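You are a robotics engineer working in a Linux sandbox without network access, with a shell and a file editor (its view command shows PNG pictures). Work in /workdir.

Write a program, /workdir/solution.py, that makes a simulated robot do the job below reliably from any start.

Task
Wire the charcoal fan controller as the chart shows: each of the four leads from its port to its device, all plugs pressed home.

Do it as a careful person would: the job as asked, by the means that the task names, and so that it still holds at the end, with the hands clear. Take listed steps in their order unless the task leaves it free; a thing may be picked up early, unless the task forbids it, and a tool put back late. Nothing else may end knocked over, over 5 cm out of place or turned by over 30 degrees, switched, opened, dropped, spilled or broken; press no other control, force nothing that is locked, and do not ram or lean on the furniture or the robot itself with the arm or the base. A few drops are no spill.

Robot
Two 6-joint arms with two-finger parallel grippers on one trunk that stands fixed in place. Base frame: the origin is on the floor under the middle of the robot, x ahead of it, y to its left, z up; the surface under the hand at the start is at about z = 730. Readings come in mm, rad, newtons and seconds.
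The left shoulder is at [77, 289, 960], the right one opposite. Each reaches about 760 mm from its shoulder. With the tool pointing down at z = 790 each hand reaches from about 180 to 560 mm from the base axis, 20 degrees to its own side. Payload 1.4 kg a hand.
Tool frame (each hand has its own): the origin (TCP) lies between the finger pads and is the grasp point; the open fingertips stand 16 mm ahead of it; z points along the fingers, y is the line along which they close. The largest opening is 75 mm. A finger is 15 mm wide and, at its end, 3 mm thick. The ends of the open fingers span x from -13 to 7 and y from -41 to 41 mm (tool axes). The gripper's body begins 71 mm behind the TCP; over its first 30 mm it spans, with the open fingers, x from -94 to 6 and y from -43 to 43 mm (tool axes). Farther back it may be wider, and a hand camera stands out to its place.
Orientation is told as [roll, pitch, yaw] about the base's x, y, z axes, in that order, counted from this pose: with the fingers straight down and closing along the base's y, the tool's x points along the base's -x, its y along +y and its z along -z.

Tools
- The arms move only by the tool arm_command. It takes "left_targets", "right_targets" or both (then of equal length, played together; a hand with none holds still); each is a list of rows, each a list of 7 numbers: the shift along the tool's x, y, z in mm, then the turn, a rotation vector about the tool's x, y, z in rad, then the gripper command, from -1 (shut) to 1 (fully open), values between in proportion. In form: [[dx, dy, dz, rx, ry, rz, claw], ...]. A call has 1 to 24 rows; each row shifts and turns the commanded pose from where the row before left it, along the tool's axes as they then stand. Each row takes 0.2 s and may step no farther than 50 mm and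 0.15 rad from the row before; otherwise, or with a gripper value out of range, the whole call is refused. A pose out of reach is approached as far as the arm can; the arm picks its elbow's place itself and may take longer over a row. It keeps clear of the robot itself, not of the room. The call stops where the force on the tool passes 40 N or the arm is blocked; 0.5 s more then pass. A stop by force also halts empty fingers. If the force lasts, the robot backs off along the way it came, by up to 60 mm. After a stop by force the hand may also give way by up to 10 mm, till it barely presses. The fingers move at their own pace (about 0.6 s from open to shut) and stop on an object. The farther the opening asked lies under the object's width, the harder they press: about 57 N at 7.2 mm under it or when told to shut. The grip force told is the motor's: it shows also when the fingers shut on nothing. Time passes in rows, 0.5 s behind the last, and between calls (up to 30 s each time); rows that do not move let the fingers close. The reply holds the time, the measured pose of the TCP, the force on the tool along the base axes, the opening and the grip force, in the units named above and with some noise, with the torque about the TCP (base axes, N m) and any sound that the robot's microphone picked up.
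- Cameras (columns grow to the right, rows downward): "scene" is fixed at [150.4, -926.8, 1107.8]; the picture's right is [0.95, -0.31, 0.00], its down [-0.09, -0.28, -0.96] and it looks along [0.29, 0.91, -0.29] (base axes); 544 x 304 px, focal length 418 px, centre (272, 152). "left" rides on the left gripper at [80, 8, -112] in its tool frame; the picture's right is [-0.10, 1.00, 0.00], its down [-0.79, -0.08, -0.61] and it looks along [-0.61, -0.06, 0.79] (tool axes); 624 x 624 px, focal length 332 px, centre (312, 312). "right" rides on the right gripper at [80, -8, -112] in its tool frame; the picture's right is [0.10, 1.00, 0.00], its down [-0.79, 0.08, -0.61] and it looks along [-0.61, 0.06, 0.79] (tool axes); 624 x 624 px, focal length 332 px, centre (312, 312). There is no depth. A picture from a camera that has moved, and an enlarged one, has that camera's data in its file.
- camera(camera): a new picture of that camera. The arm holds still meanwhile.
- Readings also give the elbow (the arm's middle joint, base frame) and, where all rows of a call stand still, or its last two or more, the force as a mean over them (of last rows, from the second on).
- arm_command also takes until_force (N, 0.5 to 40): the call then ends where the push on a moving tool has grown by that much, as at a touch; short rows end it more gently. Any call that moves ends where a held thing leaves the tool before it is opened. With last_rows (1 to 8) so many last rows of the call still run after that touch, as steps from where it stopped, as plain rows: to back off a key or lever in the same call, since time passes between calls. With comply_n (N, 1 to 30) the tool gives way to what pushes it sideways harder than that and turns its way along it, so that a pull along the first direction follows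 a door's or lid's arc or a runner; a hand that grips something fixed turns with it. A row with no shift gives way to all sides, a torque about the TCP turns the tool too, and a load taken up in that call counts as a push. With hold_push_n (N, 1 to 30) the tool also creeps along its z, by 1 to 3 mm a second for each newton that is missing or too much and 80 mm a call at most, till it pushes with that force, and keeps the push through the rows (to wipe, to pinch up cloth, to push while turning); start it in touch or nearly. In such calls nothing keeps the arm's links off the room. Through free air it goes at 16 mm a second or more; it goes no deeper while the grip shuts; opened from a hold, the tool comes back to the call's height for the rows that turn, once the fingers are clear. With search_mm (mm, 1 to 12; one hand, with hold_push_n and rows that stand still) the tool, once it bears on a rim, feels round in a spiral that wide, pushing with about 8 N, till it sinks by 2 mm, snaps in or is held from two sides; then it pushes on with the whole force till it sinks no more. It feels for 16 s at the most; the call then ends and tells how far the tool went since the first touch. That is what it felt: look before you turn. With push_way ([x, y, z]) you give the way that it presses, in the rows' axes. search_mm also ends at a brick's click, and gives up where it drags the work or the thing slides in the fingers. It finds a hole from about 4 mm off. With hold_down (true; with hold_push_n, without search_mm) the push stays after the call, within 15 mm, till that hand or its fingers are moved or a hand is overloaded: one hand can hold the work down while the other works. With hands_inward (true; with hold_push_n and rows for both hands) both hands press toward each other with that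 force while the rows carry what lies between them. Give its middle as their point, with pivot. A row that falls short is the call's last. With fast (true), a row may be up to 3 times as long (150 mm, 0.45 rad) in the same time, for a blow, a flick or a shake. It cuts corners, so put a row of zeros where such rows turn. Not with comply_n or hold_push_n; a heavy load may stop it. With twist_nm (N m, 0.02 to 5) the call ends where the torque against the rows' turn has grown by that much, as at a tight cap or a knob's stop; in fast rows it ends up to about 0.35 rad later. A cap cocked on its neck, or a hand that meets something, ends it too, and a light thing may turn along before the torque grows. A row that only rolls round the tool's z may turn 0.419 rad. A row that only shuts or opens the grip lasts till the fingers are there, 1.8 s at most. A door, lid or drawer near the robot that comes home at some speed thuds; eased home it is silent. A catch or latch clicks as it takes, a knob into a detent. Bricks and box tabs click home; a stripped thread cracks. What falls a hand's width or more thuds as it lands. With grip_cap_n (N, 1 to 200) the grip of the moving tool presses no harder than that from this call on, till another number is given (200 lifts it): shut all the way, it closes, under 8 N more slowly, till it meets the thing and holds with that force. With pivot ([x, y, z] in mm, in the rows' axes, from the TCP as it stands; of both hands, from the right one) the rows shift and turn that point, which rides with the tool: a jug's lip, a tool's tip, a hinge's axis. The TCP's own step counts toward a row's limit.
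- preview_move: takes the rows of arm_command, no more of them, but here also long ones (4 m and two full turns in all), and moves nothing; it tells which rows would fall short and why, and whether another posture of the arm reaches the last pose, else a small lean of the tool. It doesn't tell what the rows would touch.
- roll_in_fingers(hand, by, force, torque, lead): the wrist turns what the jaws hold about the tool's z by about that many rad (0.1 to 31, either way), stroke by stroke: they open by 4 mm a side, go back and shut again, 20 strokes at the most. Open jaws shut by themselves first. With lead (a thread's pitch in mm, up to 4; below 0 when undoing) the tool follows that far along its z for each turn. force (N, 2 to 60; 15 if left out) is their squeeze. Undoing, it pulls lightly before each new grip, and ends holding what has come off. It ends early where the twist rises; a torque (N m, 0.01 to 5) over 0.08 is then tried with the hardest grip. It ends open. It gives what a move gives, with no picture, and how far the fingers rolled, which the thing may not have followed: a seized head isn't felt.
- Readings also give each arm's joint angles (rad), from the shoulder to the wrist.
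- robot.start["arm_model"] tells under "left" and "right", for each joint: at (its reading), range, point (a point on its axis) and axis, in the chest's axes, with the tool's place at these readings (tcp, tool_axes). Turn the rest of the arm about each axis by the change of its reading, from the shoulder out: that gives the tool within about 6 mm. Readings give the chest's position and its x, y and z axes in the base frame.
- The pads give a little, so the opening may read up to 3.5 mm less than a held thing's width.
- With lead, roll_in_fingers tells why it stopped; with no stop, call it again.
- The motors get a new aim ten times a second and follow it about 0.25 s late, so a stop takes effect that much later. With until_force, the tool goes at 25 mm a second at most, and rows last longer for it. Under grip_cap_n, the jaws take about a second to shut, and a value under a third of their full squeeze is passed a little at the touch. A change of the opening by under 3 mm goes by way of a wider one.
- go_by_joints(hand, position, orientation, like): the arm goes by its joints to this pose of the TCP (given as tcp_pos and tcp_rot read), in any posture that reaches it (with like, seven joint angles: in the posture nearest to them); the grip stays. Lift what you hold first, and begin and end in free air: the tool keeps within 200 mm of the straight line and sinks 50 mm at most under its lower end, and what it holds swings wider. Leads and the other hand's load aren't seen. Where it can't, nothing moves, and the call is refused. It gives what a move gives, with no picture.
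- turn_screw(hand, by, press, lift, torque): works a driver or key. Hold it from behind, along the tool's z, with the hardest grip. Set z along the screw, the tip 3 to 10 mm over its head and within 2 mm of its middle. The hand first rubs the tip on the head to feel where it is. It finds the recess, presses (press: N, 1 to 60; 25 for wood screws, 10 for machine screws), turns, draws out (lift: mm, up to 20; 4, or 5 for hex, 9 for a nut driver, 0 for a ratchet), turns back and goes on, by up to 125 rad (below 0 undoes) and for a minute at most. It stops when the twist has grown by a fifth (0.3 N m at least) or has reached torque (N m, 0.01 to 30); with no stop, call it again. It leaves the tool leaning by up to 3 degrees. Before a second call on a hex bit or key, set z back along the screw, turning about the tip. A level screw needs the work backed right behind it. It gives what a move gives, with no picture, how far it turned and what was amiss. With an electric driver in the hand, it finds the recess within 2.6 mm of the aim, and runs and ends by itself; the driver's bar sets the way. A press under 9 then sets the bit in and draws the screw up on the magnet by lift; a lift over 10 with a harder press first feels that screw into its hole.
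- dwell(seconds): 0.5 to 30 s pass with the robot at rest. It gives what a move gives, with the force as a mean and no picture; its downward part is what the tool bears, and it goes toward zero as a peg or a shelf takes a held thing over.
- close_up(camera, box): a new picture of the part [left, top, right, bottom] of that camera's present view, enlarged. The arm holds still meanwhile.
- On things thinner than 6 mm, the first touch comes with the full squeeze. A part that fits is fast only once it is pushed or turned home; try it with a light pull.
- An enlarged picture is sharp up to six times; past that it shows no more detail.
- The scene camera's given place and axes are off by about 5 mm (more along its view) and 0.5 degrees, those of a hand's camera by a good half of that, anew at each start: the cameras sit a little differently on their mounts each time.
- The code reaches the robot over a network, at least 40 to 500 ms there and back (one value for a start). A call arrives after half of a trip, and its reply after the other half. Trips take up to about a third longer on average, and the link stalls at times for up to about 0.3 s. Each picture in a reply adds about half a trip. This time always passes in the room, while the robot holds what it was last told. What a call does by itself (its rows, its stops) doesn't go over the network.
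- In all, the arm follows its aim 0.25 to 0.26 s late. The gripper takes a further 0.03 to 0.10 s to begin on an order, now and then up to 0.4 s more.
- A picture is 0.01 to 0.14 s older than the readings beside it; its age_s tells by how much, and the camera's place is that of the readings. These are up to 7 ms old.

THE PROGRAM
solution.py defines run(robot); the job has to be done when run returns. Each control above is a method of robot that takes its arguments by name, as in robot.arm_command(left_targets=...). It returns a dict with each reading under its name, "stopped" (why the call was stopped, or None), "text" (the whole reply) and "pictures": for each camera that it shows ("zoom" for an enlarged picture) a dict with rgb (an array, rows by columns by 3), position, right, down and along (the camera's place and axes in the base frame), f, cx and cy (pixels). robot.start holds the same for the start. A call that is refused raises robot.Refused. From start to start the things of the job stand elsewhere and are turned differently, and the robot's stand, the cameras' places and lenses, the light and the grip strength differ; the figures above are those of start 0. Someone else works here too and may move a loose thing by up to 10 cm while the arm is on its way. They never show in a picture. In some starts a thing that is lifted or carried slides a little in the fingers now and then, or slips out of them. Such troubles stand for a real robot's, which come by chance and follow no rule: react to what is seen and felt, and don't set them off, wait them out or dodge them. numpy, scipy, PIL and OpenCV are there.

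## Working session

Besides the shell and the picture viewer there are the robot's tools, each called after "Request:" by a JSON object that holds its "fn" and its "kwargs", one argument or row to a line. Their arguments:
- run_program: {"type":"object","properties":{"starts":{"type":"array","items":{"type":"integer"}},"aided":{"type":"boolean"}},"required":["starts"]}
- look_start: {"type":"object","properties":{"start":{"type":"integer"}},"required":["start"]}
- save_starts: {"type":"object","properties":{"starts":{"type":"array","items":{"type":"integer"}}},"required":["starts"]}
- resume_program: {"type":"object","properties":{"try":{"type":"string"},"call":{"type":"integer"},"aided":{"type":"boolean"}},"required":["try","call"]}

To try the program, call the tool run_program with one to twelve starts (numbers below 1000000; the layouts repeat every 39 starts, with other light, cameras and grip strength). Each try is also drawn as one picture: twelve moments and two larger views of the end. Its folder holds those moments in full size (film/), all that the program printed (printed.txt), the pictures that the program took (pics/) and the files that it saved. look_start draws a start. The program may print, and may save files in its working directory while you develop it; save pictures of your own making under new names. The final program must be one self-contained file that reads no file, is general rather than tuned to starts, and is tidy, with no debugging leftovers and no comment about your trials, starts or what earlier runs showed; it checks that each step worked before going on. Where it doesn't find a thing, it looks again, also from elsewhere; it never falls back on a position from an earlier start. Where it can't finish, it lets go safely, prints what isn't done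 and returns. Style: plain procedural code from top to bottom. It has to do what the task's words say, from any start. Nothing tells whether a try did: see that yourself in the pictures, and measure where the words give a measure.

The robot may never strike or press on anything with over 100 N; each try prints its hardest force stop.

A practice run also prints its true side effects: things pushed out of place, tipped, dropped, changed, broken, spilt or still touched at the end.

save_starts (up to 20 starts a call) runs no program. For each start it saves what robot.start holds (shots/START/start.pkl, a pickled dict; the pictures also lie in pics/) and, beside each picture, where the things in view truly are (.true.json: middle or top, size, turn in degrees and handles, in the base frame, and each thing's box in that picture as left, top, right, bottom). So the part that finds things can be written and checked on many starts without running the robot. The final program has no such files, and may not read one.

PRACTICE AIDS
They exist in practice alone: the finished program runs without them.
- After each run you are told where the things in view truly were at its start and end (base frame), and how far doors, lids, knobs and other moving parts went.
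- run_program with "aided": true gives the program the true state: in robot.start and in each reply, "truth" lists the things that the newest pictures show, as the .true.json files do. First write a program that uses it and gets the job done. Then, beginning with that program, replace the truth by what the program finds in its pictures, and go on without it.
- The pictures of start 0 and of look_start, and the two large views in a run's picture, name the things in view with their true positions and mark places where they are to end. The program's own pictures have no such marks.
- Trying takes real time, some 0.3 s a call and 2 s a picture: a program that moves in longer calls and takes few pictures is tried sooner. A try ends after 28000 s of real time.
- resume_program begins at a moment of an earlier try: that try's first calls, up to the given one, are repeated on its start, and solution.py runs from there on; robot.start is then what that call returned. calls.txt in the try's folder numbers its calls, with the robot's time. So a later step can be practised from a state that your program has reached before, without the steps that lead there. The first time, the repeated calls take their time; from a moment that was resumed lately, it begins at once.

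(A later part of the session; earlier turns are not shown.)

```bash
cd /workdir; cat src/a_head.py src/b_kin.py src/c_pic.py
```

```text
"""Wire the charcoal fan controller: every lead joins the port and the device of its own colour.

The arms first calibrate themselves on the coloured rings round the sockets. Each plug is then
picked up by its rear end, swivelled between the fingers against the controller's side so that its
pin can point down, guided into its socket by the hand camera and pressed home.
Lengths are in mm; poses are 4 x 4 matrices in the base frame.
"""
import itertools
from types import SimpleNamespace

import cv2
import numpy as np
from scipy.optimize import least_squares
from scipy.spatial.transform import Rotation

COLOURS = ("red", "black", "yellow", "blue")
JOINTS = [0, 1, 3, 4, 5, 6]
UP = np.array([0.0, 0.0, 1.0])
TOOL_DOWN = np.diag([-1.0, 1.0, -1.0])
TABLE_Z, TRAVEL_HEIGHT = 730.0, 150.0

# The parts. Boxes are (near, far, right, left), counted from the row of ports or from the device's socket.
CONTROLLER_BOX, CONTROLLER_HEIGHT = (-27, 83, -83, 83), 36.0
DEVICE_BOXES = dict(red=[(-20, 46, -20, 20), (46, 146, -4, 4)], yellow=[(-20, 46, -20, 20), (46, 106, -4, 4)],
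                    black=[(-28, 112, -44, 42)], blue=[(-18, 20, -22, 22), (12, 140, -52, 48)])
SOCKET_Z = TABLE_Z + CONTROLLER_HEIGHT
RING_RADII = (6.4, 10.55)
PLUG_RADIUS, BODY_LENGTH, BOOT_LENGTH, CABLE_RADIUS, LEAD_LENGTH = 6.27, 26.5, 9.5, 1.8, 530.0
PIN_LENGTH = dict(red=14.0, yellow=14.0, black=10.0, blue=10.0)

# The arms and hands.
MODEL_DOUBT = np.array([[8, 10, 12, 60, 60, 60],                    # joint offsets (mrad)
                        [2.5, 2.5, 2.5, 4, 4, 4],                   # camera mount (mm, mrad)
                        [30, 30, 30, 2, 2, 0.1]])                   # arm base (mm, mrad)
FRICTION_LAG = np.array([4.5, 13.0, 8.0, 6.0, 7.0, 7.0]) / 1000     # rad by which a joint trails its command
STIFFNESS = np.array([80, 80, 80, 10, 10, 10]) * 1000.0             # N mm per rad of each joint
PLATFORM_FRONT, PLATFORM_TOP = 170.0, 856.0                         # with the distance that the arms keep from it
FINGERTIP = np.array([6.5, 0.0, 16.0])                              # the corner that meets the table
FINGER_HULLS = (                                                    # x, distance from the pad, z
    np.array([[5.5, 0, 15.7], [5.5, 3.3, 15.7], [-6.5, 0, 16.5], [7, 7.5, -5], [-20, 0, -2], [7, 0, -5]]),
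    np.array([[7, 7.5, -5], [-20, 0, -2], [7, 0, -5], [7, 22, -46], [7, 25, -64], [7, 0, -64], [-75, 0, -60]]))


class Trouble(Exception):
    """A step did not work and has to be begun again."""


class OutOfReach(Trouble):
    """The robot cut a move short, to keep within its joints' range and clear of itself."""


# ---------------------------------------------------------------- geometry

def unit(vector):
    return vector / np.linalg.norm(vector, axis=-1, keepdims=True)


def level(angle):
    """The level unit vector with this bearing in degrees."""
    return np.array([np.cos(np.radians(angle)), np.sin(np.radians(angle)), 0.0])


def bearing(vector):
    return np.degrees(np.arctan2(vector[1], vector[0]))


def wrap(angle):
    return (angle + 180) % 360 - 180


def turn(rotvec):
    return Rotation.from_rotvec(rotvec).as_matrix()


def frame(rotation, position):
    pose = np.zeros(np.shape(position)[:-1] + (4, 4))
    pose[..., :3, :3], pose[..., :3, 3], pose[..., 3, 3] = rotation, position, 1
    return pose


def apply(pose, points):
    return np.asarray(points, float) @ pose[:3, :3].T + pose[:3, 3]


def shifted(pose, step):
    return frame(pose[:3, :3], pose[:3, 3] + step)


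def difference(pose, origin):
    """Shift and rotation vector that lead from origin to pose, in base axes."""
    rotation = pose[..., :3, :3] @ np.swapaxes(origin[..., :3, :3], -1, -2)
    return np.concatenate([pose[..., :3, 3] - origin[..., :3, 3], Rotation.from_matrix(rotation).as_rotvec()], -1)


def tool_pose(place, yaw, tilt, roll=0.0, point=(0, 0, 0)):
    """The pose that has the tool's `point` at `place`; a positive tilt swings the fingers away from the camera."""
    rotation = Rotation.from_euler("ZYX", [yaw, -tilt, roll], degrees=True).as_matrix() @ TOOL_DOWN
    return frame(rotation, np.asarray(place, float) - rotation @ np.asarray(point, float))


# ---------------------------------------------------------------- arms

def make_arm(robot, name):
    model, start = robot.start["arm_model"][name], robot.start
    chest = frame(np.array(start["chest axes"]).T, start["chest position"])
    home = chest @ frame(Rotation.from_matrix(np.array(model["tool_axes"]).T).as_matrix(), model["tcp"])
    arm = SimpleNamespace(
        robot=robot, name=name, side=1 if name == "left" else -1, home=home,
        at=np.array(model["at"])[JOINTS], limits=np.array(model["range"])[JOINTS],
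        point=apply(chest, np.array(model["point"])[JOINTS]),
        axis=unit(np.array(model["axis"])[JOINTS] @ chest[:3, :3].T),
        base=np.eye(4), offset=np.zeros(6), bias=np.zeros(6), whites=[],
        opening=start[name + "_opening"], claw=1.0, reply=start, heard="", held=None)
    arm.q, arm.aim = arm.at.copy(), home
    arm.told_mount = np.linalg.inv(home) @ told_camera(start["pictures"][name])
    arm.mount, arm.f = arm.told_mount, start["pictures"][name]["f"]
    return arm


def forward(arm, q):
    pose = arm.home
    for k in range(5, -1, -1):
        rotation = turn(np.multiply.outer(q[..., k] - arm.at[k], arm.axis[k]))
        pose = frame(rotation, arm.point[k] - rotation @ arm.point[k]) @ pose
    return pose


def jacobian(arm, q):
    return difference(forward(arm, q + 1e-5 * np.eye(6)), forward(arm, q)).T / 1e-5


def inverse(arm, pose):
    """Joint angles for a pose, or None if it is out of reach."""
    q = arm.at.copy()
    for _ in range(25):
        step = np.linalg.solve(jacobian(arm, q), difference(pose, forward(arm, q)))
        q += step * min(1.0, 0.5 / (np.abs(step).max() + 1e-12))
        q[2] = max(q[2], 0.3)
        if np.abs(step).max() < 1e-6:
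            return q
    return None


def calibrated(arm, q):
    """Where the tool truly is at these joint readings."""
    return arm.base @ forward(arm, q + arm.offset)


def motor_angles(arm, pose):
    """The joint readings at which the tool is truly at this pose."""
    q = inverse(arm, np.linalg.inv(arm.base) @ pose)
    if q is None:
        raise Trouble("a pose is out of reach")
    return q - arm.offset


def hand_points(opening):
    """Points that fill the fingers and the space between them, the gripper's body and the camera."""
    points = [[x, y, z] for x in np.linspace(-94, 6, 7) for y in np.linspace(-43, 43, 7) for z in (-71, -101)]
    points += [[x, y, z] for x, z in ((97, -99), (111, -117), (77, -143), (63, -125), (80, -112))
               for y in (-30, -10, 10, 30)]
    for z in np.r_[16.5:-20:-5, -25:-65:-8]:
        far = np.interp(z, [-62, -3, 16.5], [-76, -20, -6.5])
        half = opening / 2 + np.interp(z, [-62, -46, -3, 16.5], [25, 22, 7.5, 3.3])
        points += [[x, y, z] for x in np.linspace(far, 7, 5) for y in np.linspace(-half, half, 7)]
    return np.array(points)


def clear_of_robot(arm, aim):
    """Whether this aim of the motors keeps the hand off the robot's platform and the arms' bases."""
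    x, y, z = apply(aim, hand_points(30)).T
    from_base = np.hypot(x - arm.point[0, 0], np.abs(y) - abs(arm.point[0, 1]))
    return not (((x < PLATFORM_FRONT) & (z < PLATFORM_TOP)) | ((from_base < 85) & (z < arm.point[1, 2] + 70))).any()


def reachable(arm, pose, margin=0.05):
    try:
        q = motor_angles(arm, pose)
    except Trouble:
        return False
    return bool(q[2] > 0.45 + 2 * margin and (q > arm.limits[:, 0] + margin).all()
                and (q < arm.limits[:, 1] - margin).all() and clear_of_robot(arm, forward(arm, q)))


def within_reach(arm, pose, most=90):
    """The pose, shifted toward the shoulder or away from it as little as is needed to reach it, or None."""
    inward = unit((arm.point[0] - pose[:3, 3]) * [1, 1, 0])
    poses = (shifted(pose, inward * step) for step in sorted(range(most, -most - 1, -15), key=abs))
    return next((pose for pose in poses if reachable(arm, pose)), None)


def where(arm):
    return calibrated(arm, arm.q)


def take_reply(arm, reply):
    rotation = Rotation.from_euler("xyz", reply[arm.name + "_tcp_rot"]).as_matrix() @ TOOL_DOWN
    q = inverse(arm, frame(rotation, reply[arm.name + "_tcp_pos"]))
    arm.q = np.array(reply[arm.name + "_joint angles"])[JOINTS] if q is None else q
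    arm.opening, arm.reply = reply[arm.name + "_opening"], reply
    arm.heard += str(reply.get("heard") or "")


def run_rows(arm, aims, step, **options):
    """Run the motors' aim through these poses, until the robot stops or shortens a row."""
    rows, poses = [], [arm.aim]
    for aim in aims:
        gap = difference(aim, poses[-1])
        count = max(1, int(np.ceil(max(np.linalg.norm(gap[:3]) / step, np.linalg.norm(gap[3:]) / 0.13))))
        for _ in range(count):
            axes = poses[-1][:3, :3]
            rows.append([*(gap[:3] @ axes / count).tolist(), *(gap[3:] @ axes / count).tolist(), arm.claw])
            poses.append(frame(turn(gap[3:] / count) @ axes, poses[-1][:3, 3] + gap[:3] / count))
    for first in range(0, len(rows), 24):
        take_reply(arm, arm.robot.arm_command(**{arm.name + "_targets": rows[first:first + 24]}, **options))
        arm.aim = forward(arm, arm.q) if arm.reply["stopped"] else poses[min(first + 24, len(rows))]
        if arm.reply["stopped"] or "out of reach" in arm.reply["text"]:
            note("!!", (arm.reply["stopped"] or arm.reply["text"].split("as far as the arm can")[1])[:100], where(arm)[:3, 3])
            return False
    return True


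def send(arm, aims, step=40.0, **options):
    """Run the motors' aim through these poses. After a shortened row it is unknown, and is read anew in free air."""
    if run_rows(arm, aims, step, **options):
        return
    if arm.reply["stopped"]:
        raise Trouble(arm.reply["stopped"])
    run_rows(arm, [shifted(forward(arm, arm.q), UP * 40)], 20)
    arm.aim = forward(arm, arm.q + arm.bias)
    raise OutOfReach("a move was out of reach")


def aim_for(arm, pose, force=(0, 0, 0), point=(0, 0, 0), lead=0.0):
    """The motors' aim that holds the tool at this pose while its `point` pushes with this force."""
    q = motor_angles(arm, pose)
    wrench = np.r_[force, np.cross(pose[:3, :3] @ point, force)]
    return forward(arm, q + arm.bias + lead + jacobian(arm, q).T @ wrench / STIFFNESS)


def move(arm, *poses, step=40.0):
    """Go through calibrated poses along straight lines."""
    send(arm, [aim_for(arm, pose) for pose in poses], step)


def step_to(arm, pose, step=15.0, force=(0, 0, 0), point=(0, 0, 0)):
    """A short move that allows for the joints' friction. Returns what the moved joints still lack."""
    goal = motor_angles(arm, pose)
    gap = goal - arm.q
    send(arm, [aim_for(arm, pose, force, point, FRICTION_LAG * np.clip(gap / 0.002, -1, 1))], step)
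    return (np.abs(gap) > 0.002) * (goal - arm.q)


def settle(arm, pose, tolerance=1.0, point=(0, 0, 0), tries=4):
    """Bring the tool's `point` to its place at this pose, in free air."""
    for _ in range(tries):
        arm.bias = arm.bias + 0.6 * step_to(arm, pose)
        if np.linalg.norm(apply(where(arm), point) - apply(pose, point)) < tolerance:
            break


def claw_for(opening):
    return float(np.clip(opening / 37.5 - 1, -1, 1))


def set_grip(arm, opening, force=200):
    arm.claw = claw_for(opening)
    send(arm, [arm.aim], grip_cap_n=force)


def way_to(arm, pose):
    """Poses that lead there at a height that clears the equipment, with each joint going straight to its end."""
    ends = [within_reach(arm, shifted(end, UP * max(0, TABLE_Z + TRAVEL_HEIGHT - end[2, 3]))) for end in (where(arm), pose)]
    ends = [end for end in ends if end is not None]
    if len(ends) == 2:
        first, last = (motor_angles(arm, end) for end in ends)
        count = int(np.abs(last - first).max() / 0.7) + 2
        between = calibrated(arm, np.linspace(first, last, count)[1:-1]) if count > 2 else []
        lowest = min(end[2, 3] for end in ends)
        ends[1:1] = [shifted(mid, UP * max(0, lowest - mid[2, 3])) for mid in between]
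    return ends + [pose]


def travel(arm, pose, step=40.0):
    try:
        move(arm, *way_to(arm, pose), step=step)
    except OutOfReach:
        move(arm, *way_to(arm, pose), step=step)


def park(arm):
    travel(arm, tool_pose([290, arm.side * 400, 990], 0, 0))


# ---------------------------------------------------------------- pictures

def told_camera(picture):
    axes = Rotation.from_matrix(np.array([picture["right"], picture["down"], picture["along"]]).T)
    return frame(axes.as_matrix(), picture["position"])


def shoot(arm, box=None):
    """A picture of the hand camera, or of a part of its view, with the calibrated poses of camera and tool."""
    if box is None:
        picture = arm.robot.camera(camera=arm.name)["pictures"][arm.name]
    else:
        picture = arm.robot.close_up(camera=arm.name, box=[int(edge) for edge in box])["pictures"]["zoom"]
    q = inverse(arm, told_camera(picture) @ np.linalg.inv(arm.told_mount))
    view = SimpleNamespace(arm=arm, q=arm.q if q is None else q, opening=arm.opening, f=picture["f"],
                           rgb=picture["rgb"].astype(np.float32),
                           centre=np.array([picture["cx"], picture["cy"]]) - 0.5)
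    place_view(view)
    return view


def place_view(view):
    view.tool = calibrated(view.arm, view.q)
    view.camera = view.tool @ view.arm.mount


def project(view, points):
    local = (np.asarray(points, float) - view.camera[:3, 3]) @ view.camera[:3, :3]
    return view.centre + view.f * local[..., :2] / np.maximum(local[..., 2:], 1.0)


def rays(view, pixels):
    flat = (np.asarray(pixels, float) - view.centre) / view.f
    return unit(np.concatenate([flat, np.ones_like(flat[..., :1])], -1) @ view.camera[:3, :3].T)


def at_height(view, pixels, height):
    ray = rays(view, pixels)
    return view.camera[:3, 3] + ray * (height - view.camera[2, 3]) / ray[..., 2:]


def sample(view, image, points):
    """The image's values at a two-dimensional array of points in space; zero outside the picture."""
    pixels = project(view, points).astype(np.float32)
    return cv2.remap(image, pixels[..., 0], pixels[..., 1], cv2.INTER_LINEAR)


def clear_of_hand(view, margin=1.5):
    """1 where the picture shows the room, 0 where it shows the hand itself."""
    mask = np.ones(view.rgb.shape[:2], np.float32)
    hulls = [hull * [1, sign, 1] + [0, sign * view.opening / 2, 0] for hull in FINGER_HULLS for sign in (1, -1)]
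    hulls.append(np.array([[x, y, z] for x in (8, -90) for y in (-150, 150) for z in (-58, -100)]))
    for hull in hulls:
        outline = cv2.convexHull(project(view, apply(view.tool, hull)).astype(np.float32))
        cv2.fillConvexPoly(mask, np.round(outline).astype(np.int32), 0)
    size = 2 * int(round(margin * view.f / 140)) + 1
    return cv2.erode(mask, np.ones((size, size), np.uint8))


def grid(low, high, height, pitch=1.0):
    x, y = np.meshgrid(np.arange(low[0], high[0], pitch), np.arange(low[1], high[1], pitch), indexing="ij")
    return np.stack([x, y, np.full_like(x, height)], -1)


def view_pose(target, yaw, tilt, roll, distance):
    """A pose from which the hand camera has the target in the part of its view that the fingers leave free."""
    return tool_pose(target, yaw, tilt, roll, point=np.array([80, 0, -112]) + distance * np.array([-0.33, 0, 0.94]))


def shoot_at(arm, place, span):
    """An enlarged picture round a place, `span` pixels of the whole view wide."""
    camera = SimpleNamespace(camera=where(arm) @ arm.mount, f=arm.f, centre=np.array([312, 312]))
    corner = np.clip(project(camera, place) - span / 2, 0, 624 - span)
    return shoot(arm, [*corner, *(corner + span)])


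def look_at(arm, target, distance, yaw):
    """Bring the hand camera to look at a place, as steeply as the arm's reach allows. Returns whether it could."""
    for tilt in (-10, 0, 10, 20, 30):
        pose = view_pose(target, yaw, tilt, 0, distance)
        pose = within_reach(arm, pose, 90 if tilt == 30 else 15)
        if pose is not None and pose[0, 3] > 230:
            travel(arm, pose)
            return True
    return False
```

```bash
cd /workdir; cat src/d_ring.py src/e_plug.py src/f_bench.py
```

```text
# ---------------------------------------------------------------- sockets and calibration

def band(inner, outer):
    span = np.arange(-np.ceil(outer) - 1, np.ceil(outer) + 2)
    radius = np.hypot(span[:, None], span)
    kernel = np.clip(radius - inner + 0.5, 0, 1) * np.clip(outer - radius + 0.5, 0, 1)
    return (kernel / kernel.sum()).astype(np.float32)


def name_colour(ring, ground):
    red, green, _ = ring / (ground + 1)
    if ring[2] > 1.25 * ring[0]:
        return "blue"
    if green > 0.67:
        return "yellow"
    return "red" if red > 1.4 * green else "black"


def trace_ring(view, centre, roundness=0.0):
    """Fit a level ring to its two edges; `share` tells how much of them was found, `roundness` holds it in shape."""
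    angles = np.linspace(0, 2 * np.pi, 48, endpoint=False)
    spokes = np.stack([np.cos(angles), np.sin(angles), 0 * angles], -1)
    radii, scale, each = np.arange(0, 16, 0.25), 1.0, np.arange(len(angles))
    terms = np.c_[np.tile(np.c_[spokes[:, :2], np.cos(2 * angles), np.sin(2 * angles)], (2, 1)),
                  np.repeat(np.eye(2), len(angles), 0)]
    shape = roundness * np.array([[0, 0, 1, 0, 0, 0], [0, 0, 0, 1, 0, 0], [0, 0, 0, 0, 1, -np.divide(*RING_RADII)]])
    for _ in range(3):
        polar = sample(view, view.rgb, centre + spokes[:, None] * radii[:, None] * scale)
        profile = np.median(polar, 0)
        colour, ground = profile[(radii > 7.6) & (radii < 9.4)].mean(0), profile[(radii > 12.5) & (radii < 14)].mean(0)
        slope = np.gradient(cv2.GaussianBlur(polar @ (colour - ground), (0, 0), sigmaX=2, sigmaY=0.1), axis=1)
        edges = []
        for rise, low, high in ((slope, 4.0, 8.5), (-slope, 8.5, 13.5)):
            peak = np.where((radii > low) & (radii < high), rise, 0).argmax(1).clip(1, len(radii) - 2)
            before, at, after = rise[each, peak - 1], rise[each, peak], rise[each, peak + 1]
            edges.append(radii[peak] + 0.125 * np.clip((before - after) / (before - 2 * at + after - 1e-9), -2, 2))
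        edges, weight = np.concatenate(edges) * scale, np.ones(2 * len(angles))
        for _ in range(6):
            fit = np.linalg.lstsq(np.r_[terms * weight[:, None], shape], np.r_[edges * weight, 0, 0, 0], rcond=None)[0]
            miss = edges - terms @ fit
            weight = 1 / (1 + (miss / 0.25) ** 2)
        centre = centre + [fit[0], fit[1], 0]
        scale = np.clip((fit[4] + fit[5]) / sum(RING_RADII), 0.7, 1.4)
    is_ring = abs(fit[4] / fit[5] - RING_RADII[0] / RING_RADII[1]) < 0.07
    return SimpleNamespace(centre=centre, scale=scale, colour=name_colour(colour, ground), ground=ground,
                           share=is_ring * np.mean(np.abs(miss) < 0.4))


def find_rings(view):
    """The socket rings in a picture, each as colour and pixel."""
    points = grid((150, -400), (680, 400), SOCKET_Z)
    image = np.log(sample(view, view.rgb, points) + 12)
    score = np.zeros(points.shape[:2], np.float32)
    for scale in (0.87, 1.0, 1.15):
        inside, ring, outside = (cv2.filter2D(image, -1, band(a * scale, b * scale))
                                 for a, b in ((3.5, 5.2), (7.6, 9.8), (12.2, 13.8)))
        spread = np.maximum(cv2.filter2D(image ** 2, -1, band(7.6 * scale, 9.8 * scale)) - ring ** 2, 0).sum(-1)
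        score = np.maximum(score, np.maximum(((ring - inside) * (ring - outside)).sum(-1), 0) / (spread + 0.004))
    score *= cv2.erode(sample(view, clear_of_hand(view), points), np.ones((23, 23), np.uint8))
    rings = []
    for point in points[(score > 5) & (score == cv2.dilate(score, np.ones((15, 15), np.uint8)))]:
        ring = trace_ring(view, point)
        if ring.share > 0.8:
            rings.append((ring.colour, project(view, ring.centre)))
            view.arm.whites.append(ring.ground)
    return rings


def sight_socket(view, place):
    """The socket near `place` as this close view shows it, its distance taken from the ring's size; or None."""
    starts = [place + [x, y, 0] for x in (0, -3, 3) for y in (0, -3, 3)]
    ring = max((trace_ring(view, start, 20.0) for start in starts), key=lambda ring: ring.share)
    eye = view.camera[:3, 3]
    centre = eye + (ring.centre - eye) / ring.scale
    return centre if ring.share > 0.55 and np.linalg.norm(centre - place) < 9 else None


def group_rings(views):
    """Rough places of the sockets by (colour, end): the ports are the four in a row, the devices the others."""
    seen = [[(colour, at_height(view, pixel, SOCKET_Z)) for colour, pixel in view.rings] for view in views]
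    rows = []
    for rings in seen:
        for row in itertools.product(*[[place for c, place in rings if c == colour] for colour in COLOURS]):
            spread = np.linalg.svd(row - np.mean(row, 0))[1]
            if spread[0] < 110 and spread[1] < 5:
                rows.append(row)
    if not rows:
        return {}
    sockets = {(colour, "port"): place for colour, place in zip(COLOURS, np.median(rows, 0))}
    for colour in COLOURS:
        places = np.array([place for rings in seen for c, place in rings
                           if c == colour and np.linalg.norm(place - sockets[colour, "port"]) > 75])
        if len(places):
            near = np.linalg.norm(places[:, None] - places, axis=-1) < 45
            if near.sum(1).max() >= 3:
                sockets[colour, "device"] = np.median(places[near[near.sum(1).argmax()]], 0)
    return sockets


def adjust(arms, views, sockets, gate):
    """Fit joint offsets, camera mounts and the sockets' places to all rings seen within `gate` mm of a socket."""
    keys = list(sockets)
    ports = [k for k, key in enumerate(keys) if key[1] == "port"]
    sightings = np.array([(v, k, *(pixel - view.centre) / view.f) for v, view in enumerate(views)
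                          for colour, pixel in view.rings for k, key in enumerate(keys) if key[0] == colour
                          and np.linalg.norm(at_height(view, pixel, sockets[key][2]) - sockets[key]) < gate])
    view_index, key_index = sightings[:, :2].astype(int).T
    own = [np.array([view.arm is arm for view in views]) for arm in arms]
    angles = np.array([view.q for view in views])

    def use(x):
        for arm, (offset, lens, base) in zip(arms, x[:36].reshape(2, 3, 6)):
            arm.offset = offset / 1000
            arm.mount = arm.told_mount @ frame(turn(lens[3:] / 1000), lens[:3])
            arm.base = frame(turn(base[3:] / 1000), base[:3] + arm.point[0] - turn(base[3:] / 1000) @ arm.point[0])
        return x[36:36 + 3 * len(keys)].reshape(-1, 3), x[36 + 3 * len(keys):].reshape(-1, 6)

    def misfit(x):
        places, play = use(x)
        cameras, fingertips = np.zeros((len(views), 4, 4)), []
        for arm, mine in zip(arms, own):
            tools = calibrated(arm, angles[mine] + play[mine] / 1000)
            cameras[mine] = tools @ arm.mount
            fingertips.append((tools - forward(arm, angles[mine]))[:, :3, 3].mean(0))
        cameras = cameras[view_index]
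        local = np.einsum("ni,nij->nj", places[key_index] - cameras[:, :3, 3], cameras[:, :3, :3])
        miss = (local[:, :2] / local[:, 2:] - sightings[:, 2:]).ravel() / 0.0004
        return np.r_[miss / (1 + (miss / 3) ** 2) ** 0.25, (x[:36].reshape(2, 3, 6) / MODEL_DOUBT).ravel(),
                     np.ravel(fingertips) / 5, play.ravel() / 2, np.diff(places[ports, 2]) / 0.05]

    guess = np.r_[np.zeros(36), np.ravel(list(sockets.values())), np.zeros(6 * len(views))]
    places, _ = use(least_squares(misfit, guess, max_nfev=40).x)
    for view in views:
        place_view(view)
    return dict(zip(keys, places))


def look_for_rings(arm, pose, views):
    pose = within_reach(arm, pose)
    if pose is not None and pose[2, 3] > TABLE_Z + 110:
        move(arm, pose)
        views.append(shoot(arm))
        views[-1].rings = find_rings(views[-1])


def calibrate(arms):
    """Look at the sockets from many sides. Corrects the arms' models and returns the sockets' places."""
    views, sockets = [], {}
    for ahead, aside in ((400, 30), (400, -30), (470, 110), (470, -110), (330, 110), (330, -110)):
        arm = arms[aside < 0]
        look_for_rings(arm, view_pose([ahead, aside, SOCKET_Z], -arm.side * 15, 12, 0, 340), views)
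        sockets = group_rings(views)
        if sockets:
            break
        park(arm)
    else:
        raise Trouble("the controller was not found")
    middle = np.mean([sockets[colour, "port"] for colour in COLOURS], 0) + [80, 0, 0]
    for extra in (0, 50):
        for arm in sorted(arms, key=lambda other: other is not views[-1].arm):
            for aside, yaw, tilt, roll, distance in ((110, 0, 5, -10, 330), (70, -10, 25, 10, 290),
                                                     (90, 40, 25, -12, 300), (10, 85, 15, 10, 280),
                                                     (60, 85, 0, -10, 320), (0, 40, 5, 12, 320), (100, 15, 15, 0, 260)):
                look_for_rings(arm, view_pose(middle + [extra / 2, arm.side * aside, 0], -arm.side * yaw, tilt,
                                              arm.side * roll, distance + extra), views)
            park(arm)
        sockets = group_rings(views)
        if len(sockets) == 8:
            return adjust(arms, views, adjust(arms, views, sockets, 50), 4)
    raise Trouble("not all sockets were found")


# ---------------------------------------------------------------- seeing plugs and cables

def colour_map(view, colour):
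    """How much each pixel looks like a lead of this colour, from 0 to 1."""
    wide = view.f < 600
    rgb = (cv2.GaussianBlur(view.rgb, (0, 0), 0.6 if wide else 1.2) + 2) / np.median(view.arm.whites, 0)
    red, green, blue = np.moveaxis(rgb / rgb.sum(-1, keepdims=True), -1, 0)
    if colour == "red":
        likeness = np.minimum(0.33 - green, red - 0.40) / 0.13
    elif colour == "yellow":
        likeness = np.minimum((green - blue - 0.13) / 0.15, (green - 0.335) / 0.04)
    elif colour == "blue":
        likeness = (blue - red) / 0.25
    elif wide:      # thin black things blur into the table, so they are judged against what is round them
        ground = cv2.medianBlur(view.rgb.astype(np.uint8), 45) / np.median(view.arm.whites, 0)
        darker = 1 - rgb / (ground + 0.02)
        likeness = np.minimum.reduce([(darker[..., 0] - 0.14) / 0.42, (darker[..., 2] + 0.04) / 0.15,
                                      (green - 0.28) / 0.03])
    else:
        likeness = np.minimum((0.58 - rgb[..., 0]) / 0.28, (0.15 - np.abs(red - blue)) / 0.09)
    return np.clip(likeness, 0, 1).astype(np.float32)


def outline(eye, rear, axis):
    """Points on the silhouettes of plugs, and the outward normals there. `rear` is the middle of the body's back."""
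    rear, axis = rear[..., None, :], axis[..., None, :]
    sight = unit(rear + axis * BODY_LENGTH / 2 - eye)
    across = unit(np.cross(axis, sight))
    onward = np.cross(sight, across)
    facing = (axis * sight).sum(-1, keepdims=True)
    rim = np.cross(across, axis) * np.sign((np.cross(across, axis) * onward).sum(-1, keepdims=True))
    points, normals = [], []
    for sign in (1, -1):
        for stations, radii in ((np.linspace(2.5, BODY_LENGTH - 1, 12), np.full(12, PLUG_RADIUS)),
                                (np.linspace(-8.5, -4.5, 4), np.linspace(2.9, 3.4, 4))):
            points.append(rear + axis * stations[:, None] + sign * across * radii[:, None])
            normals.append(sign * across + 0 * points[-1])
        for station, radius, way, angles in ((BODY_LENGTH, PLUG_RADIUS - 0.1, 1, np.radians([20, 32, 44, 55, 65, 80])),
                                             (0.0, 5.3, -1, np.radians([22, 35])),
                                             (-BOOT_LENGTH, 2.75, -1, np.radians([30, 38]))):
            cos, sin = np.cos(angles)[:, None], np.sin(angles)[:, None]
            points.append(rear + axis * station + radius * (sign * across * cos + way * rim * sin))
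            normals.append(unit(sign * across * cos * np.abs(facing) + way * onward * sin))
    return np.concatenate(points, -2), np.concatenate(normals, -2)


def outline_scores(view, likeness, clear, rears, axes, reach):
    """For each proposed plug, how well its silhouette parts the colour from the rest, up to 1."""
    scores = []
    for first in range(0, len(rears), 8000):
        points, normals = outline(view.camera[:3, 3], rears[first:first + 8000], axes[first:first + 8000])
        inner, outer = points - normals * reach, points + normals * reach
        weight = sample(view, clear, inner) * sample(view, clear, outer)
        step = sample(view, likeness, inner) - sample(view, likeness, outer)
        scores.append((step * weight).sum(1) / np.maximum(weight.sum(1), 0.7 * weight.shape[1]))
    return np.concatenate(scores)


def find_plugs(view, colour, table, low, high):
    """Plugs of a colour that lie on the table, each as score, rear and axis."""
    likeness, clear = colour_map(view, colour), clear_of_hand(view)
    points = grid(low, high, table + PLUG_RADIUS, 1.5)
    own = cv2.morphologyEx((sample(view, likeness * clear, points) > 0.5).astype(np.uint8), cv2.MORPH_CLOSE, disc(3))
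    depth = 1.5 * cv2.distanceTransform(own, cv2.DIST_L2, 5)
    widest = cv2.dilate(depth, np.ones((5, 5), np.uint8))
    middles = points[(depth > 4.4) & (depth > widest - 1.6) & (cv2.dilate(depth, np.ones((13, 13), np.uint8)) < 13)]
    if not len(middles):
        return []
    axes = np.tile([level(angle) for angle in range(0, 360, 8)], (len(middles), 1))
    rears = np.repeat(middles, 45, 0) - axes * BODY_LENGTH / 2
    scores, plugs = outline_scores(view, likeness, clear, rears, axes, 1.9), []
    while scores.max() > 0.35:
        best = scores.argmax()
        plugs.append(SimpleNamespace(colour=colour, score=scores[best], rear=rears[best], axis=axes[best]))
        scores[np.repeat(np.linalg.norm(middles - middles[best // 45], axis=1) < 11, 45)] = 0
    return plugs


def fit_plug(view, likeness, clear, plug, doubts):
    """Fit a plug's silhouette to the edges in a close view. `doubts` maps rear and axis to weighted prior errors."""
    eye, rear, axis = view.camera[:3, 3], plug.rear, plug.axis
    sideways = np.linalg.svd(axis[None])[2][1:]
    rgb = cv2.GaussianBlur(view.rgb, (0, 0), 1.0)

    def placed(x):
        return plug.rear + x[:3], unit(plug.axis + x[3:] @ sideways / 20)

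    x = np.zeros(5)
    for reach in (2.2, 1.2, 0.6):
        points, normals = outline(eye, rear, axis)
        steps = np.arange(-reach - 0.5, reach + 0.5, 0.05)
        line = points[:, None] + normals[:, None] * steps[:, None]
        like = sample(view, likeness, line)
        slope = np.linalg.norm(np.gradient(cv2.blur(sample(view, rgb, line), (3, 1)), axis=1), axis=-1)[:, 10:-10]
        drop = np.clip(like[:, :-20] - like[:, 20:], 0, 1) * sample(view, clear, line)[:, 20:]
        peak, each = (slope * drop).argmax(1), np.arange(len(points))
        near = np.abs(np.arange(slope.shape[1]) - peak[:, None]) <= 4
        shift = (near * slope ** 3 * steps[10:-10]).sum(1) / ((near * slope ** 3).sum(1) + 1e-9)
        edges, found = unit(points + normals * shift[:, None] - eye), drop[each, peak] > 0.35

        def gaps(x):
            model = outline(eye, *placed(x))[0] - eye
            return ((edges * np.linalg.norm(model, axis=1, keepdims=True) - model) * normals).sum(1) * found

        def misfit(x):
            miss = gaps(x) / (0.15 * reach)
            return np.r_[miss / np.sqrt(1 + (miss / 2.5) ** 2), doubts(*placed(x))]

        x = least_squares(misfit, x, diff_step=None, x_scale=1.0, max_nfev=30).x
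        rear, axis = placed(x)
    visible = sample(view, clear, (points + normals * 0.5)[None])[0] > 0.5
    score = (found & (np.abs(gaps(x)) < 0.35)).sum() / max(visible.sum(), 0.5 * len(points))
    return SimpleNamespace(colour=plug.colour, rear=rear, axis=axis, score=score)


def sight_lying(view, plug, table):
    """The plug that lies near this one, measured in a close view, or None."""
    seen = find_plugs(view, plug.colour, table, plug.rear[:2] - 45, plug.rear[:2] + 45)
    seen = [other for other in seen if other.score > 0.5]
    if not seen:
        return None
    best = max(seen, key=lambda other: other.score - np.linalg.norm(other.rear - plug.rear) / 80)
    fitted = fit_plug(view, colour_map(view, plug.colour), clear_of_hand(view), best,
                      lambda rear, axis: [(rear[2] - table - PLUG_RADIUS) / 0.7, axis[2] / 0.02])
    return fitted if fitted.score > 0.55 else None


def sight_held(view, held, spread):
    """The plug between the fingers, in the tool's frame, or None. It is sought within `spread` degrees of `held`."""
    likeness, clear = colour_map(view, held.colour), clear_of_hand(view, 0.0)
    tries = np.array(list(itertools.product(np.arange(-6, 6.1, 1.5), (-1, 0, 1), (-3, 0, 3),
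                                            np.radians(np.arange(-spread, spread + 1, 3)))))
    rears = apply(view.tool, held.rear + tries[:, :3])
    axes = turn(tries[:, 3:] * [0, 1, 0]) @ held.axis @ view.tool[:3, :3].T
    scores = outline_scores(view, likeness, clear, rears, axes, 1.0)
    best = (scores - 0.002 * (tries[:, :3] ** 2).sum(1)).argmax()
    to_tool = np.linalg.inv(view.tool)

    def doubts(rear, axis):
        return np.r_[(apply(to_tool, rear) - held.rear) / [4, 0.7, 4], axis @ view.tool[:3, 1] / 0.03]

    plug = fit_plug(view, likeness, clear, SimpleNamespace(colour=held.colour, rear=rears[best], axis=axes[best]), doubts)
    plug.rear, plug.axis = apply(to_tool, plug.rear), plug.axis @ view.tool[:3, :3]
    return plug if plug.score > 0.55 else None


def middle_of(plug):
    return plug.rear + plug.axis * BODY_LENGTH / 2


def tip_of(plug):
    return plug.rear + plug.axis * (BODY_LENGTH + PIN_LENGTH[plug.colour])


def lean_of(held):
    return np.degrees(np.arctan2(held.axis[0], held.axis[2]))


def bare_table(view, points):
    """Which of these points show nothing but the table's wood, which is taken to fill most of them."""
    rgb = sample(view, cv2.GaussianBlur(view.rgb, (0, 0), 0.7 if view.f < 600 else 1.5), points) + 3
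    seen = sample(view, clear_of_hand(view), points) > 0.5
    light, tint = rgb.sum(-1), rgb / rgb.sum(-1, keepdims=True)
    warm = seen & (tint[..., 0] > tint[..., 2] + 0.08)
    if not warm.any():
        return warm
    return seen & (np.linalg.norm(tint - np.median(tint[warm], 0), axis=-1) < 0.06) & (light > 0.4 * np.median(light[warm]))


def disc(diameter):
    return cv2.getStructuringElement(cv2.MORPH_ELLIPSE, (diameter, diameter))


def finger_room(view, plug):
    """How far from the plug's axis the nearest other thing lies at the place where the fingers are to close."""
    along, aside = np.meshgrid(np.arange(-60, 60, 0.75), np.arange(-60, 60, 0.75))
    points = plug.rear - 2 * UP + along[..., None] * plug.axis + aside[..., None] * np.cross(UP, plug.axis)
    taken = cv2.morphologyEx((~bare_table(view, points)).astype(np.uint8), cv2.MORPH_OPEN, disc(3)) > 0
    return np.abs(aside[taken & (along > -8) & (along < 14) & (np.abs(aside) > 10)]).min(initial=60)


def map_cable(view, colour, table, centre, start=None):
    """A plan of the table round `centre`: its points, this colour's cable, the distance to everything else,
    and the length of cable from the point `start`."""
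    points = grid(centre[:2] - 330, centre[:2] + 330, table + CABLE_RADIUS, 1.5)
    own = (sample(view, colour_map(view, colour) * clear_of_hand(view), points) > 0.35).astype(np.uint8)
    cable = own & (1 - cv2.dilate(cv2.morphologyEx(own, cv2.MORPH_OPEN, disc(7)), disc(5)))
    lead = cv2.dilate(own & (1 - cv2.dilate(cv2.morphologyEx(own, cv2.MORPH_OPEN, disc(15)), disc(9))), disc(5))
    taken = cv2.morphologyEx((~bare_table(view, points)).astype(np.uint8) & (1 - lead), cv2.MORPH_OPEN, np.ones((2, 2)))
    length = np.full(own.shape, np.inf)
    if start is not None:
        track, reached = cv2.dilate(lead, disc(3)), (np.linalg.norm(points - start, axis=-1) < 9).astype(np.uint8)
        for count in range(200):
            length[(reached > 0) & np.isinf(length)] = 9 + 1.5 * count
            reached = cv2.dilate(reached, disc(3) if count % 2 else np.ones((3, 3))) & track
    return SimpleNamespace(points=points, cable=cable > 0, length=length,
                           room=1.5 * cv2.distanceTransform(1 - taken, cv2.DIST_L2, 5))


def cable_piece(plan, place):
    """Middle and direction of the cable round a place, or None where it is not one straight strand."""
    near = plan.points[plan.cable]
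    near = near[np.linalg.norm(near - place, axis=1) < 14]
    if len(near) < 15:
        return None
    _, spread, axes = np.linalg.svd((near - near.mean(0)) / np.sqrt(len(near)), full_matrices=False)
    return (near.mean(0), axes[0]) if spread[0] > 6 and spread[1] < 2.2 else None


# ---------------------------------------------------------------- the equipment as obstacles

def make_bench(sockets):
    """The equipment's frame: its origin on the table under the row of ports, x toward the devices."""
    ports = np.array([sockets[colour, "port"] for colour in COLOURS])
    ahead = unit(np.cross(ports[0] - ports[3], UP))
    ahead *= np.sign((sockets["red", "device"] - ports[0]) @ ahead)
    pose = frame(np.array([ahead, np.cross(UP, ahead), UP]).T, ports.mean(0) - UP * CONTROLLER_HEIGHT)
    return SimpleNamespace(sockets=sockets, pose=pose, ahead=ahead, left=pose[:3, 1], table=pose[2, 3], seated=set())


def on_bench(bench, points):
    return apply(np.linalg.inv(bench.pose), points)


def clearance(bench, points, controller=True):
    """The least distance from these points to the boxes and the seated plugs."""
    solids = [(*CONTROLLER_BOX, CONTROLLER_HEIGHT)] if controller else []
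    for (colour, end), socket in bench.sockets.items():
        x, y, top = on_bench(bench, socket)
        if end == "device":
            solids += [(x + near, x + far, y + right, y + left, top) for near, far, right, left in DEVICE_BOXES[colour]]
        if (colour, end) in bench.seated:
            solids.append((x - 7, x + 7, y - 7, y + 7, top + BODY_LENGTH + BOOT_LENGTH + 12))
    x, y, z = on_bench(bench, points).T[..., None]
    near, far, right, left, top = np.array(solids).T
    gaps = np.maximum([np.maximum(near - x, x - far), np.maximum(right - y, y - left), z - top], 0)
    return np.linalg.norm(gaps, axis=0).min()


def hand_fits(arm, bench, pose, opening, margin=5.0, controller=True):
    """Whether the arm reaches this pose with the hand clear of the equipment."""
    return clearance(bench, apply(pose, hand_points(opening)), controller) > margin and reachable(arm, pose, 0.08)


def azimuth(arm, place):
    return bearing(place - arm.point[0])
```

```bash
cd /workdir; cat src/g_pick.py
```

```text
# ---------------------------------------------------------------- taking a plug from the table

def grip_point(tilt, radius):
    """Where in the tool the axis of a lying plug or cable belongs when the fingertips touch the table."""
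    x = 1.5 if radius == PLUG_RADIUS else 4.5
    return np.array([x, 0, 16 - (radius - (6.5 - x) * np.sin(np.radians(tilt))) / np.cos(np.radians(tilt))])


def grasp_pose(place, axis, tilt, radius=PLUG_RADIUS):
    return tool_pose(place, bearing(axis), tilt, point=grip_point(tilt, radius))


def grasp_tilt(arm, bench, place, axis, tilts, radius=PLUG_RADIUS):
    """The first of these tilts at which the hand can grasp a thing that lies here, or None.
    Places beyond the devices are left alone, because the chart stands there."""
    if on_bench(bench, place)[0] > 268 or abs(wrap(bearing(axis) - azimuth(arm, place))) > 110:
        return None
    for tilt in tilts:
        pose = grasp_pose(place, axis, tilt, radius)
        if hand_fits(arm, bench, pose, 22) and reachable(arm, shifted(pose, UP * 70), 0.08):
            return tilt
    return None


def touch_down(arm, pose):
    """Lower the fingertips on to the table at this pose and leave them resting there."""
    move(arm, shifted(pose, UP * 15), step=20)
    settle(arm, shifted(pose, UP * 5), 1.5, tries=3)
    for depth in (5, 10, 15):
        step_to(arm, shifted(pose, -UP * depth), 6)
        if where(arm)[2, 3] > pose[2, 3] - depth + 3:
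            break
    send(arm, [aim_for(arm, where(arm), -UP * 0.5, FINGERTIP)])


def free_plugs(view, bench, colour, target):
    """The plugs of this colour that lie in view round the target, each confirmed in an enlarged picture."""
    guesses = [guess for guess in find_plugs(view, colour, bench.table, target[:2] - 330, target[:2] + 330)
               if guess.score > 0.45 and clearance(bench, np.linspace(middle_of(guess), view.camera[:3, 3], 100)) > 0]
    plugs = []
    for guess in guesses[:4]:
        if all(np.linalg.norm(middle_of(guess) - middle_of(plug)) > 22 for plug in plugs):
            close = shoot_at(view.arm, guess.rear, 130)
            plug = sight_lying(close, guess, bench.table)
            if plug and all(np.linalg.norm(middle_of(plug) - middle_of(other)) > 10 for other in plugs):
                plug.room = finger_room(close, plug)
                plug.plan = map_cable(view, colour, bench.table, target, plug.rear - plug.axis * BOOT_LENGTH)
                plugs.append(plug)
        if len(plugs) == 2 - sum(key[0] == colour for key in bench.seated):
            break
    note("survey", colour, len(guesses), [(round(float(p.score), 2), on_bench(bench, p.rear)[:2].round(), round(bearing(p.axis)), int(p.room)) for p in plugs])
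    return plugs


def survey(arm, bench, colour):
    """Look over the table for free plugs of this colour. Returns them, the handiest first, and the views taken."""
    views = []
    for ahead, aside, yaw in ((210, 300, 0), (60, 280, 0), (190, 110, -45), (-30, 200, -60), (330, 280, -20), (150, -150, -50)):
        target = apply(bench.pose, [ahead, arm.side * aside, 0])
        if look_at(arm, target, 370, bearing(bench.ahead) + arm.side * yaw):
            views.append(shoot(arm))
            plugs = free_plugs(views[-1], bench, colour, target)
            if plugs:
                return sorted(plugs, key=lambda plug: abs(on_bench(bench, plug.rear)[1]) / 100 - min(plug.room, 22)), views
    return [], views


def pick(arm, bench, plug, tilts):
    """Take a lying plug by its rear end. Returns it in the tool's frame, or None if the fingers have no room."""
    tilt = grasp_tilt(arm, bench, plug.rear, plug.axis, tilts)
    if tilt is None or plug.room < 12:
        return None
    arm.claw = claw_for(30)
    travel(arm, shifted(grasp_pose(plug.rear, plug.axis, tilt), UP * 70))
    view = shoot_at(arm, plug.rear, 220)
    plug = sight_lying(view, plug, bench.table)
    if plug is None:
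        note("not seen")
        return None
    room, tilt = finger_room(view, plug), grasp_tilt(arm, bench, plug.rear, plug.axis, tilts)
    note("room", room, "tilt", tilt, on_bench(bench, plug.rear))
    if room < 14 or tilt is None:
        return None
    opening = min(30, 2 * room - 8)
    arm.claw = claw_for(opening if hand_fits(arm, bench, grasp_pose(plug.rear, plug.axis, tilt), opening) else 22)
    for _ in range(4):
        touch_down(arm, grasp_pose(plug.rear, plug.axis, tilt))
        view = shoot_at(arm, plug.rear, 130)
        plug = sight_lying(view, plug, apply(view.tool, FINGERTIP)[2]) or plug
        rear = apply(np.linalg.inv(view.tool), plug.rear)
        miss = rear - grip_point(tilt, PLUG_RADIUS)
        note("down", miss, round(plug.score, 2), round(apply(view.tool, FINGERTIP)[2] - bench.table, 1))
        if -1.8 < miss[0] < 2.6 and abs(miss[1]) < 3.5:
            break
    set_grip(arm, 0, 10)
    if not 10 < arm.opening < 13:
        raise Trouble("the fingers did not close on the plug")
    move(arm, shifted(where(arm), UP * 20), step=10)
    set_grip(arm, 0)
    return SimpleNamespace(colour=plug.colour, rear=rear * [1, 0, 1], source=plug,
                           axis=unit(plug.axis @ view.tool[:3, :3] * [1, 0, 1]))


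def free_spot(arm, bench, plan, colour, behind, swing, tilts):
    """The roomiest place on this arm's side, and the heading, for a plug held `behind` mm along its cable.
    With a `swing` the plug lies on the camera's side of the fingers and can only be turned that far from the arm."""
    anchors = [bench.sockets[key] for key in bench.seated if key[0] == colour]
    spots = []
    for ahead, aside in itertools.product(range(60, 221, 40), range(170, 421, 25)):
        spot = apply(bench.pose, [ahead, arm.side * aside, PLUG_RADIUS])
        heading = level(azimuth(arm, spot) + swing) if swing else bench.ahead
        cells = np.round(([spot + heading * step for step in range(-40, 70, 10)] - plan.points[0, 0])[:, :2] / 1.5)
        room = plan.room[tuple(np.clip(cells, 0, np.array(plan.room.shape) - 1).astype(int).T)].min()
        strain = sum(max(0, np.linalg.norm(spot - heading * behind - anchor) + behind + 130 - LEAD_LENGTH)
                     for anchor in anchors)
        spots.append((min(room, 45) - strain - abs(ahead - 150) / 15 - abs(aside - 290) / 15, spot, heading))
    for _, spot, heading in sorted(spots, key=lambda entry: -entry[0]):
        end = grasp_pose(spot - heading * behind + UP * 5, -heading if swing else heading, 15, CABLE_RADIUS)
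        if grasp_tilt(arm, bench, spot + heading * 25, heading, tilts) is not None and hand_fits(arm, bench, end, 22):
            return spot, heading, end
    return None


def cable_grasps(arm, bench, plan, costs):
    """Places where the cable can be pinched, cheapest first, each as place, direction of the hand, its tilt,
    the length of cable to the plug, and whether the plug lies on the camera's side."""
    usable = plan.cable & (plan.room > 12) & np.isfinite(costs)
    order, tried = np.argsort(costs[usable]), np.zeros((0, 3))
    for point, length in zip(plan.points[usable][order], plan.length[usable][order]):
        if (np.linalg.norm(tried - point, axis=1) < 10).any():
            continue
        tried, piece = np.r_[tried, [point]], cable_piece(plan, point)
        if piece is None:
            continue
        place, axis = piece
        nearer = plan.points[(plan.length < length - 3) & (np.linalg.norm(plan.points - point, axis=-1) < 14)]
        onward = nearer.mean(0) - point if len(nearer) else point - arm.point[0]
        for way in (axis * np.sign(axis @ onward), -axis * np.sign(axis @ onward)):
            tilt = grasp_tilt(arm, bench, place, way, (10, 20, 30), CABLE_RADIUS)
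            if tilt is not None:
                yield place, way, tilt, length if np.isfinite(length) else 120.0, way @ onward < 0
                break


def pinch(arm, bench, colour, place, way, tilt):
    """Take hold of the cable near this place. Returns whether the fingers have it."""
    arm.claw = claw_for(22)
    travel(arm, shifted(grasp_pose(place, way, tilt, CABLE_RADIUS), UP * 60))
    close = map_cable(shoot_at(arm, place, 220), colour, bench.table, place)
    strand = close.points[close.cable]
    gaps = np.linalg.norm(strand - place, axis=1)
    piece = cable_piece(close, strand[gaps.argmin()]) if gaps.min(initial=99) < 20 else None
    pose = piece and grasp_pose(piece[0], piece[1] * np.sign(piece[1] @ way), tilt, CABLE_RADIUS)
    if pose is None or not hand_fits(arm, bench, pose, 22, 2):
        note("no piece", piece)
        return False
    touch_down(arm, pose)
    set_grip(arm, 0, 20)
    note("pinched", arm.opening)
    if not 0.3 < arm.opening < 13:
        set_grip(arm, 22)
    return arm.opening < 13


def fetch(arm, bench, colour, plan, costs, tilts):
    """Pinch the cable and draw its plug to a free place within reach. Returns whether a cable was pinched."""
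    for place, way, tilt, behind, backward in itertools.islice(cable_grasps(arm, bench, plan, costs), 3):
        swing = backward * np.sign(wrap(bearing(-way) - azimuth(arm, place))) * 78
        goal = free_spot(arm, bench, plan, colour, behind, swing, tilts)
        note("fetch", on_bench(bench, place), round(bearing(way)), tilt, behind, swing, "to", goal and on_bench(bench, goal[0]))
        if goal is None or not pinch(arm, bench, colour, place, way, tilt):
            continue
        _, heading, end = goal
        lifted = shifted(where(arm), UP * 25)
        starts = [shifted(end, heading * run + UP * 15) for run in (110, 80, 50, 20, 0)]
        start = next((pose for pose in starts if hand_fits(arm, bench, pose, 4) and on_bench(bench, pose[:3, 3])[0] < 250), end)
        between = [shifted(lifted, (start - lifted)[:3, 3] * part) for part in np.linspace(0, 1, 8)]
        move(arm, lifted, step=12)
        if all(hand_fits(arm, bench, pose, 4) for pose in between) and start[:3, 1] @ lifted[:3, 1] > -0.5:
            move(arm, start, step=20)
        else:
            travel(arm, start, 20)
        move(arm, shifted(end, UP * 10), end, step=15)
        set_grip(arm, 22)
        move(arm, within_reach(arm, shifted(end, UP * 50)), step=20)
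        return True
    return False


def take_plug(arm, bench, colour, tilts, shift_first):
    """Find a free plug of this colour and take it, drawing it into the open first if it cannot be taken as it lies."""
    for attempt in range(5):
        plugs, views = survey(arm, bench, colour)
        if attempt or not shift_first:
            for plug in plugs:
                held = pick(arm, bench, plug, tilts)
                if held:
                    return held
        if any(fetch(arm, bench, colour, plug.plan, np.abs(plug.plan.length - 30 - 15 * attempt)
                     - 2 * np.minimum(plug.plan.room, 20), tilts) for plug in plugs):
            continue
        middle = apply(bench.pose, [100, arm.side * 250, 0])
        for view in views:
            plan = map_cable(view, colour, bench.table, middle)
            distances = np.linalg.norm(plan.points - bench.sockets[colour, "device"], axis=-1)
            if fetch(arm, bench, colour, plan, np.abs(distances - 330 + 50 * attempt), tilts):
                break
        else:
            if attempt:
                break
    raise Trouble("no plug could be taken")


def put_down(arm, bench, held):
    """Lay a held plug back where it was taken: set its pin on the table and let it swing down in a loose grip."""
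    source, length = held.source, BODY_LENGTH + PIN_LENGTH[held.colour]
    slope = np.radians(np.clip(90 - 35 + lean_of(held), 0, 85))
    poses = [tool_pose(tip_of(source) + length * (UP * np.sin(angle) - source.axis * np.cos(angle)) + UP * (2 - 10 * np.sin(angle)),
                       bearing(source.axis), 35, point=held.rear) for angle in np.linspace(slope, 0, 5)]
    shift = within_reach(arm, shifted(poses[0], UP * 10))
    if shift is None:
        raise Trouble("the plug cannot be laid down")
    travel(arm, shift, 25)
    set_grip(arm, 0, 3)
    move(arm, *[shifted(pose, (shift - poses[0])[:3, 3] * [1, 1, 0]) for pose in poses], step=8)
```

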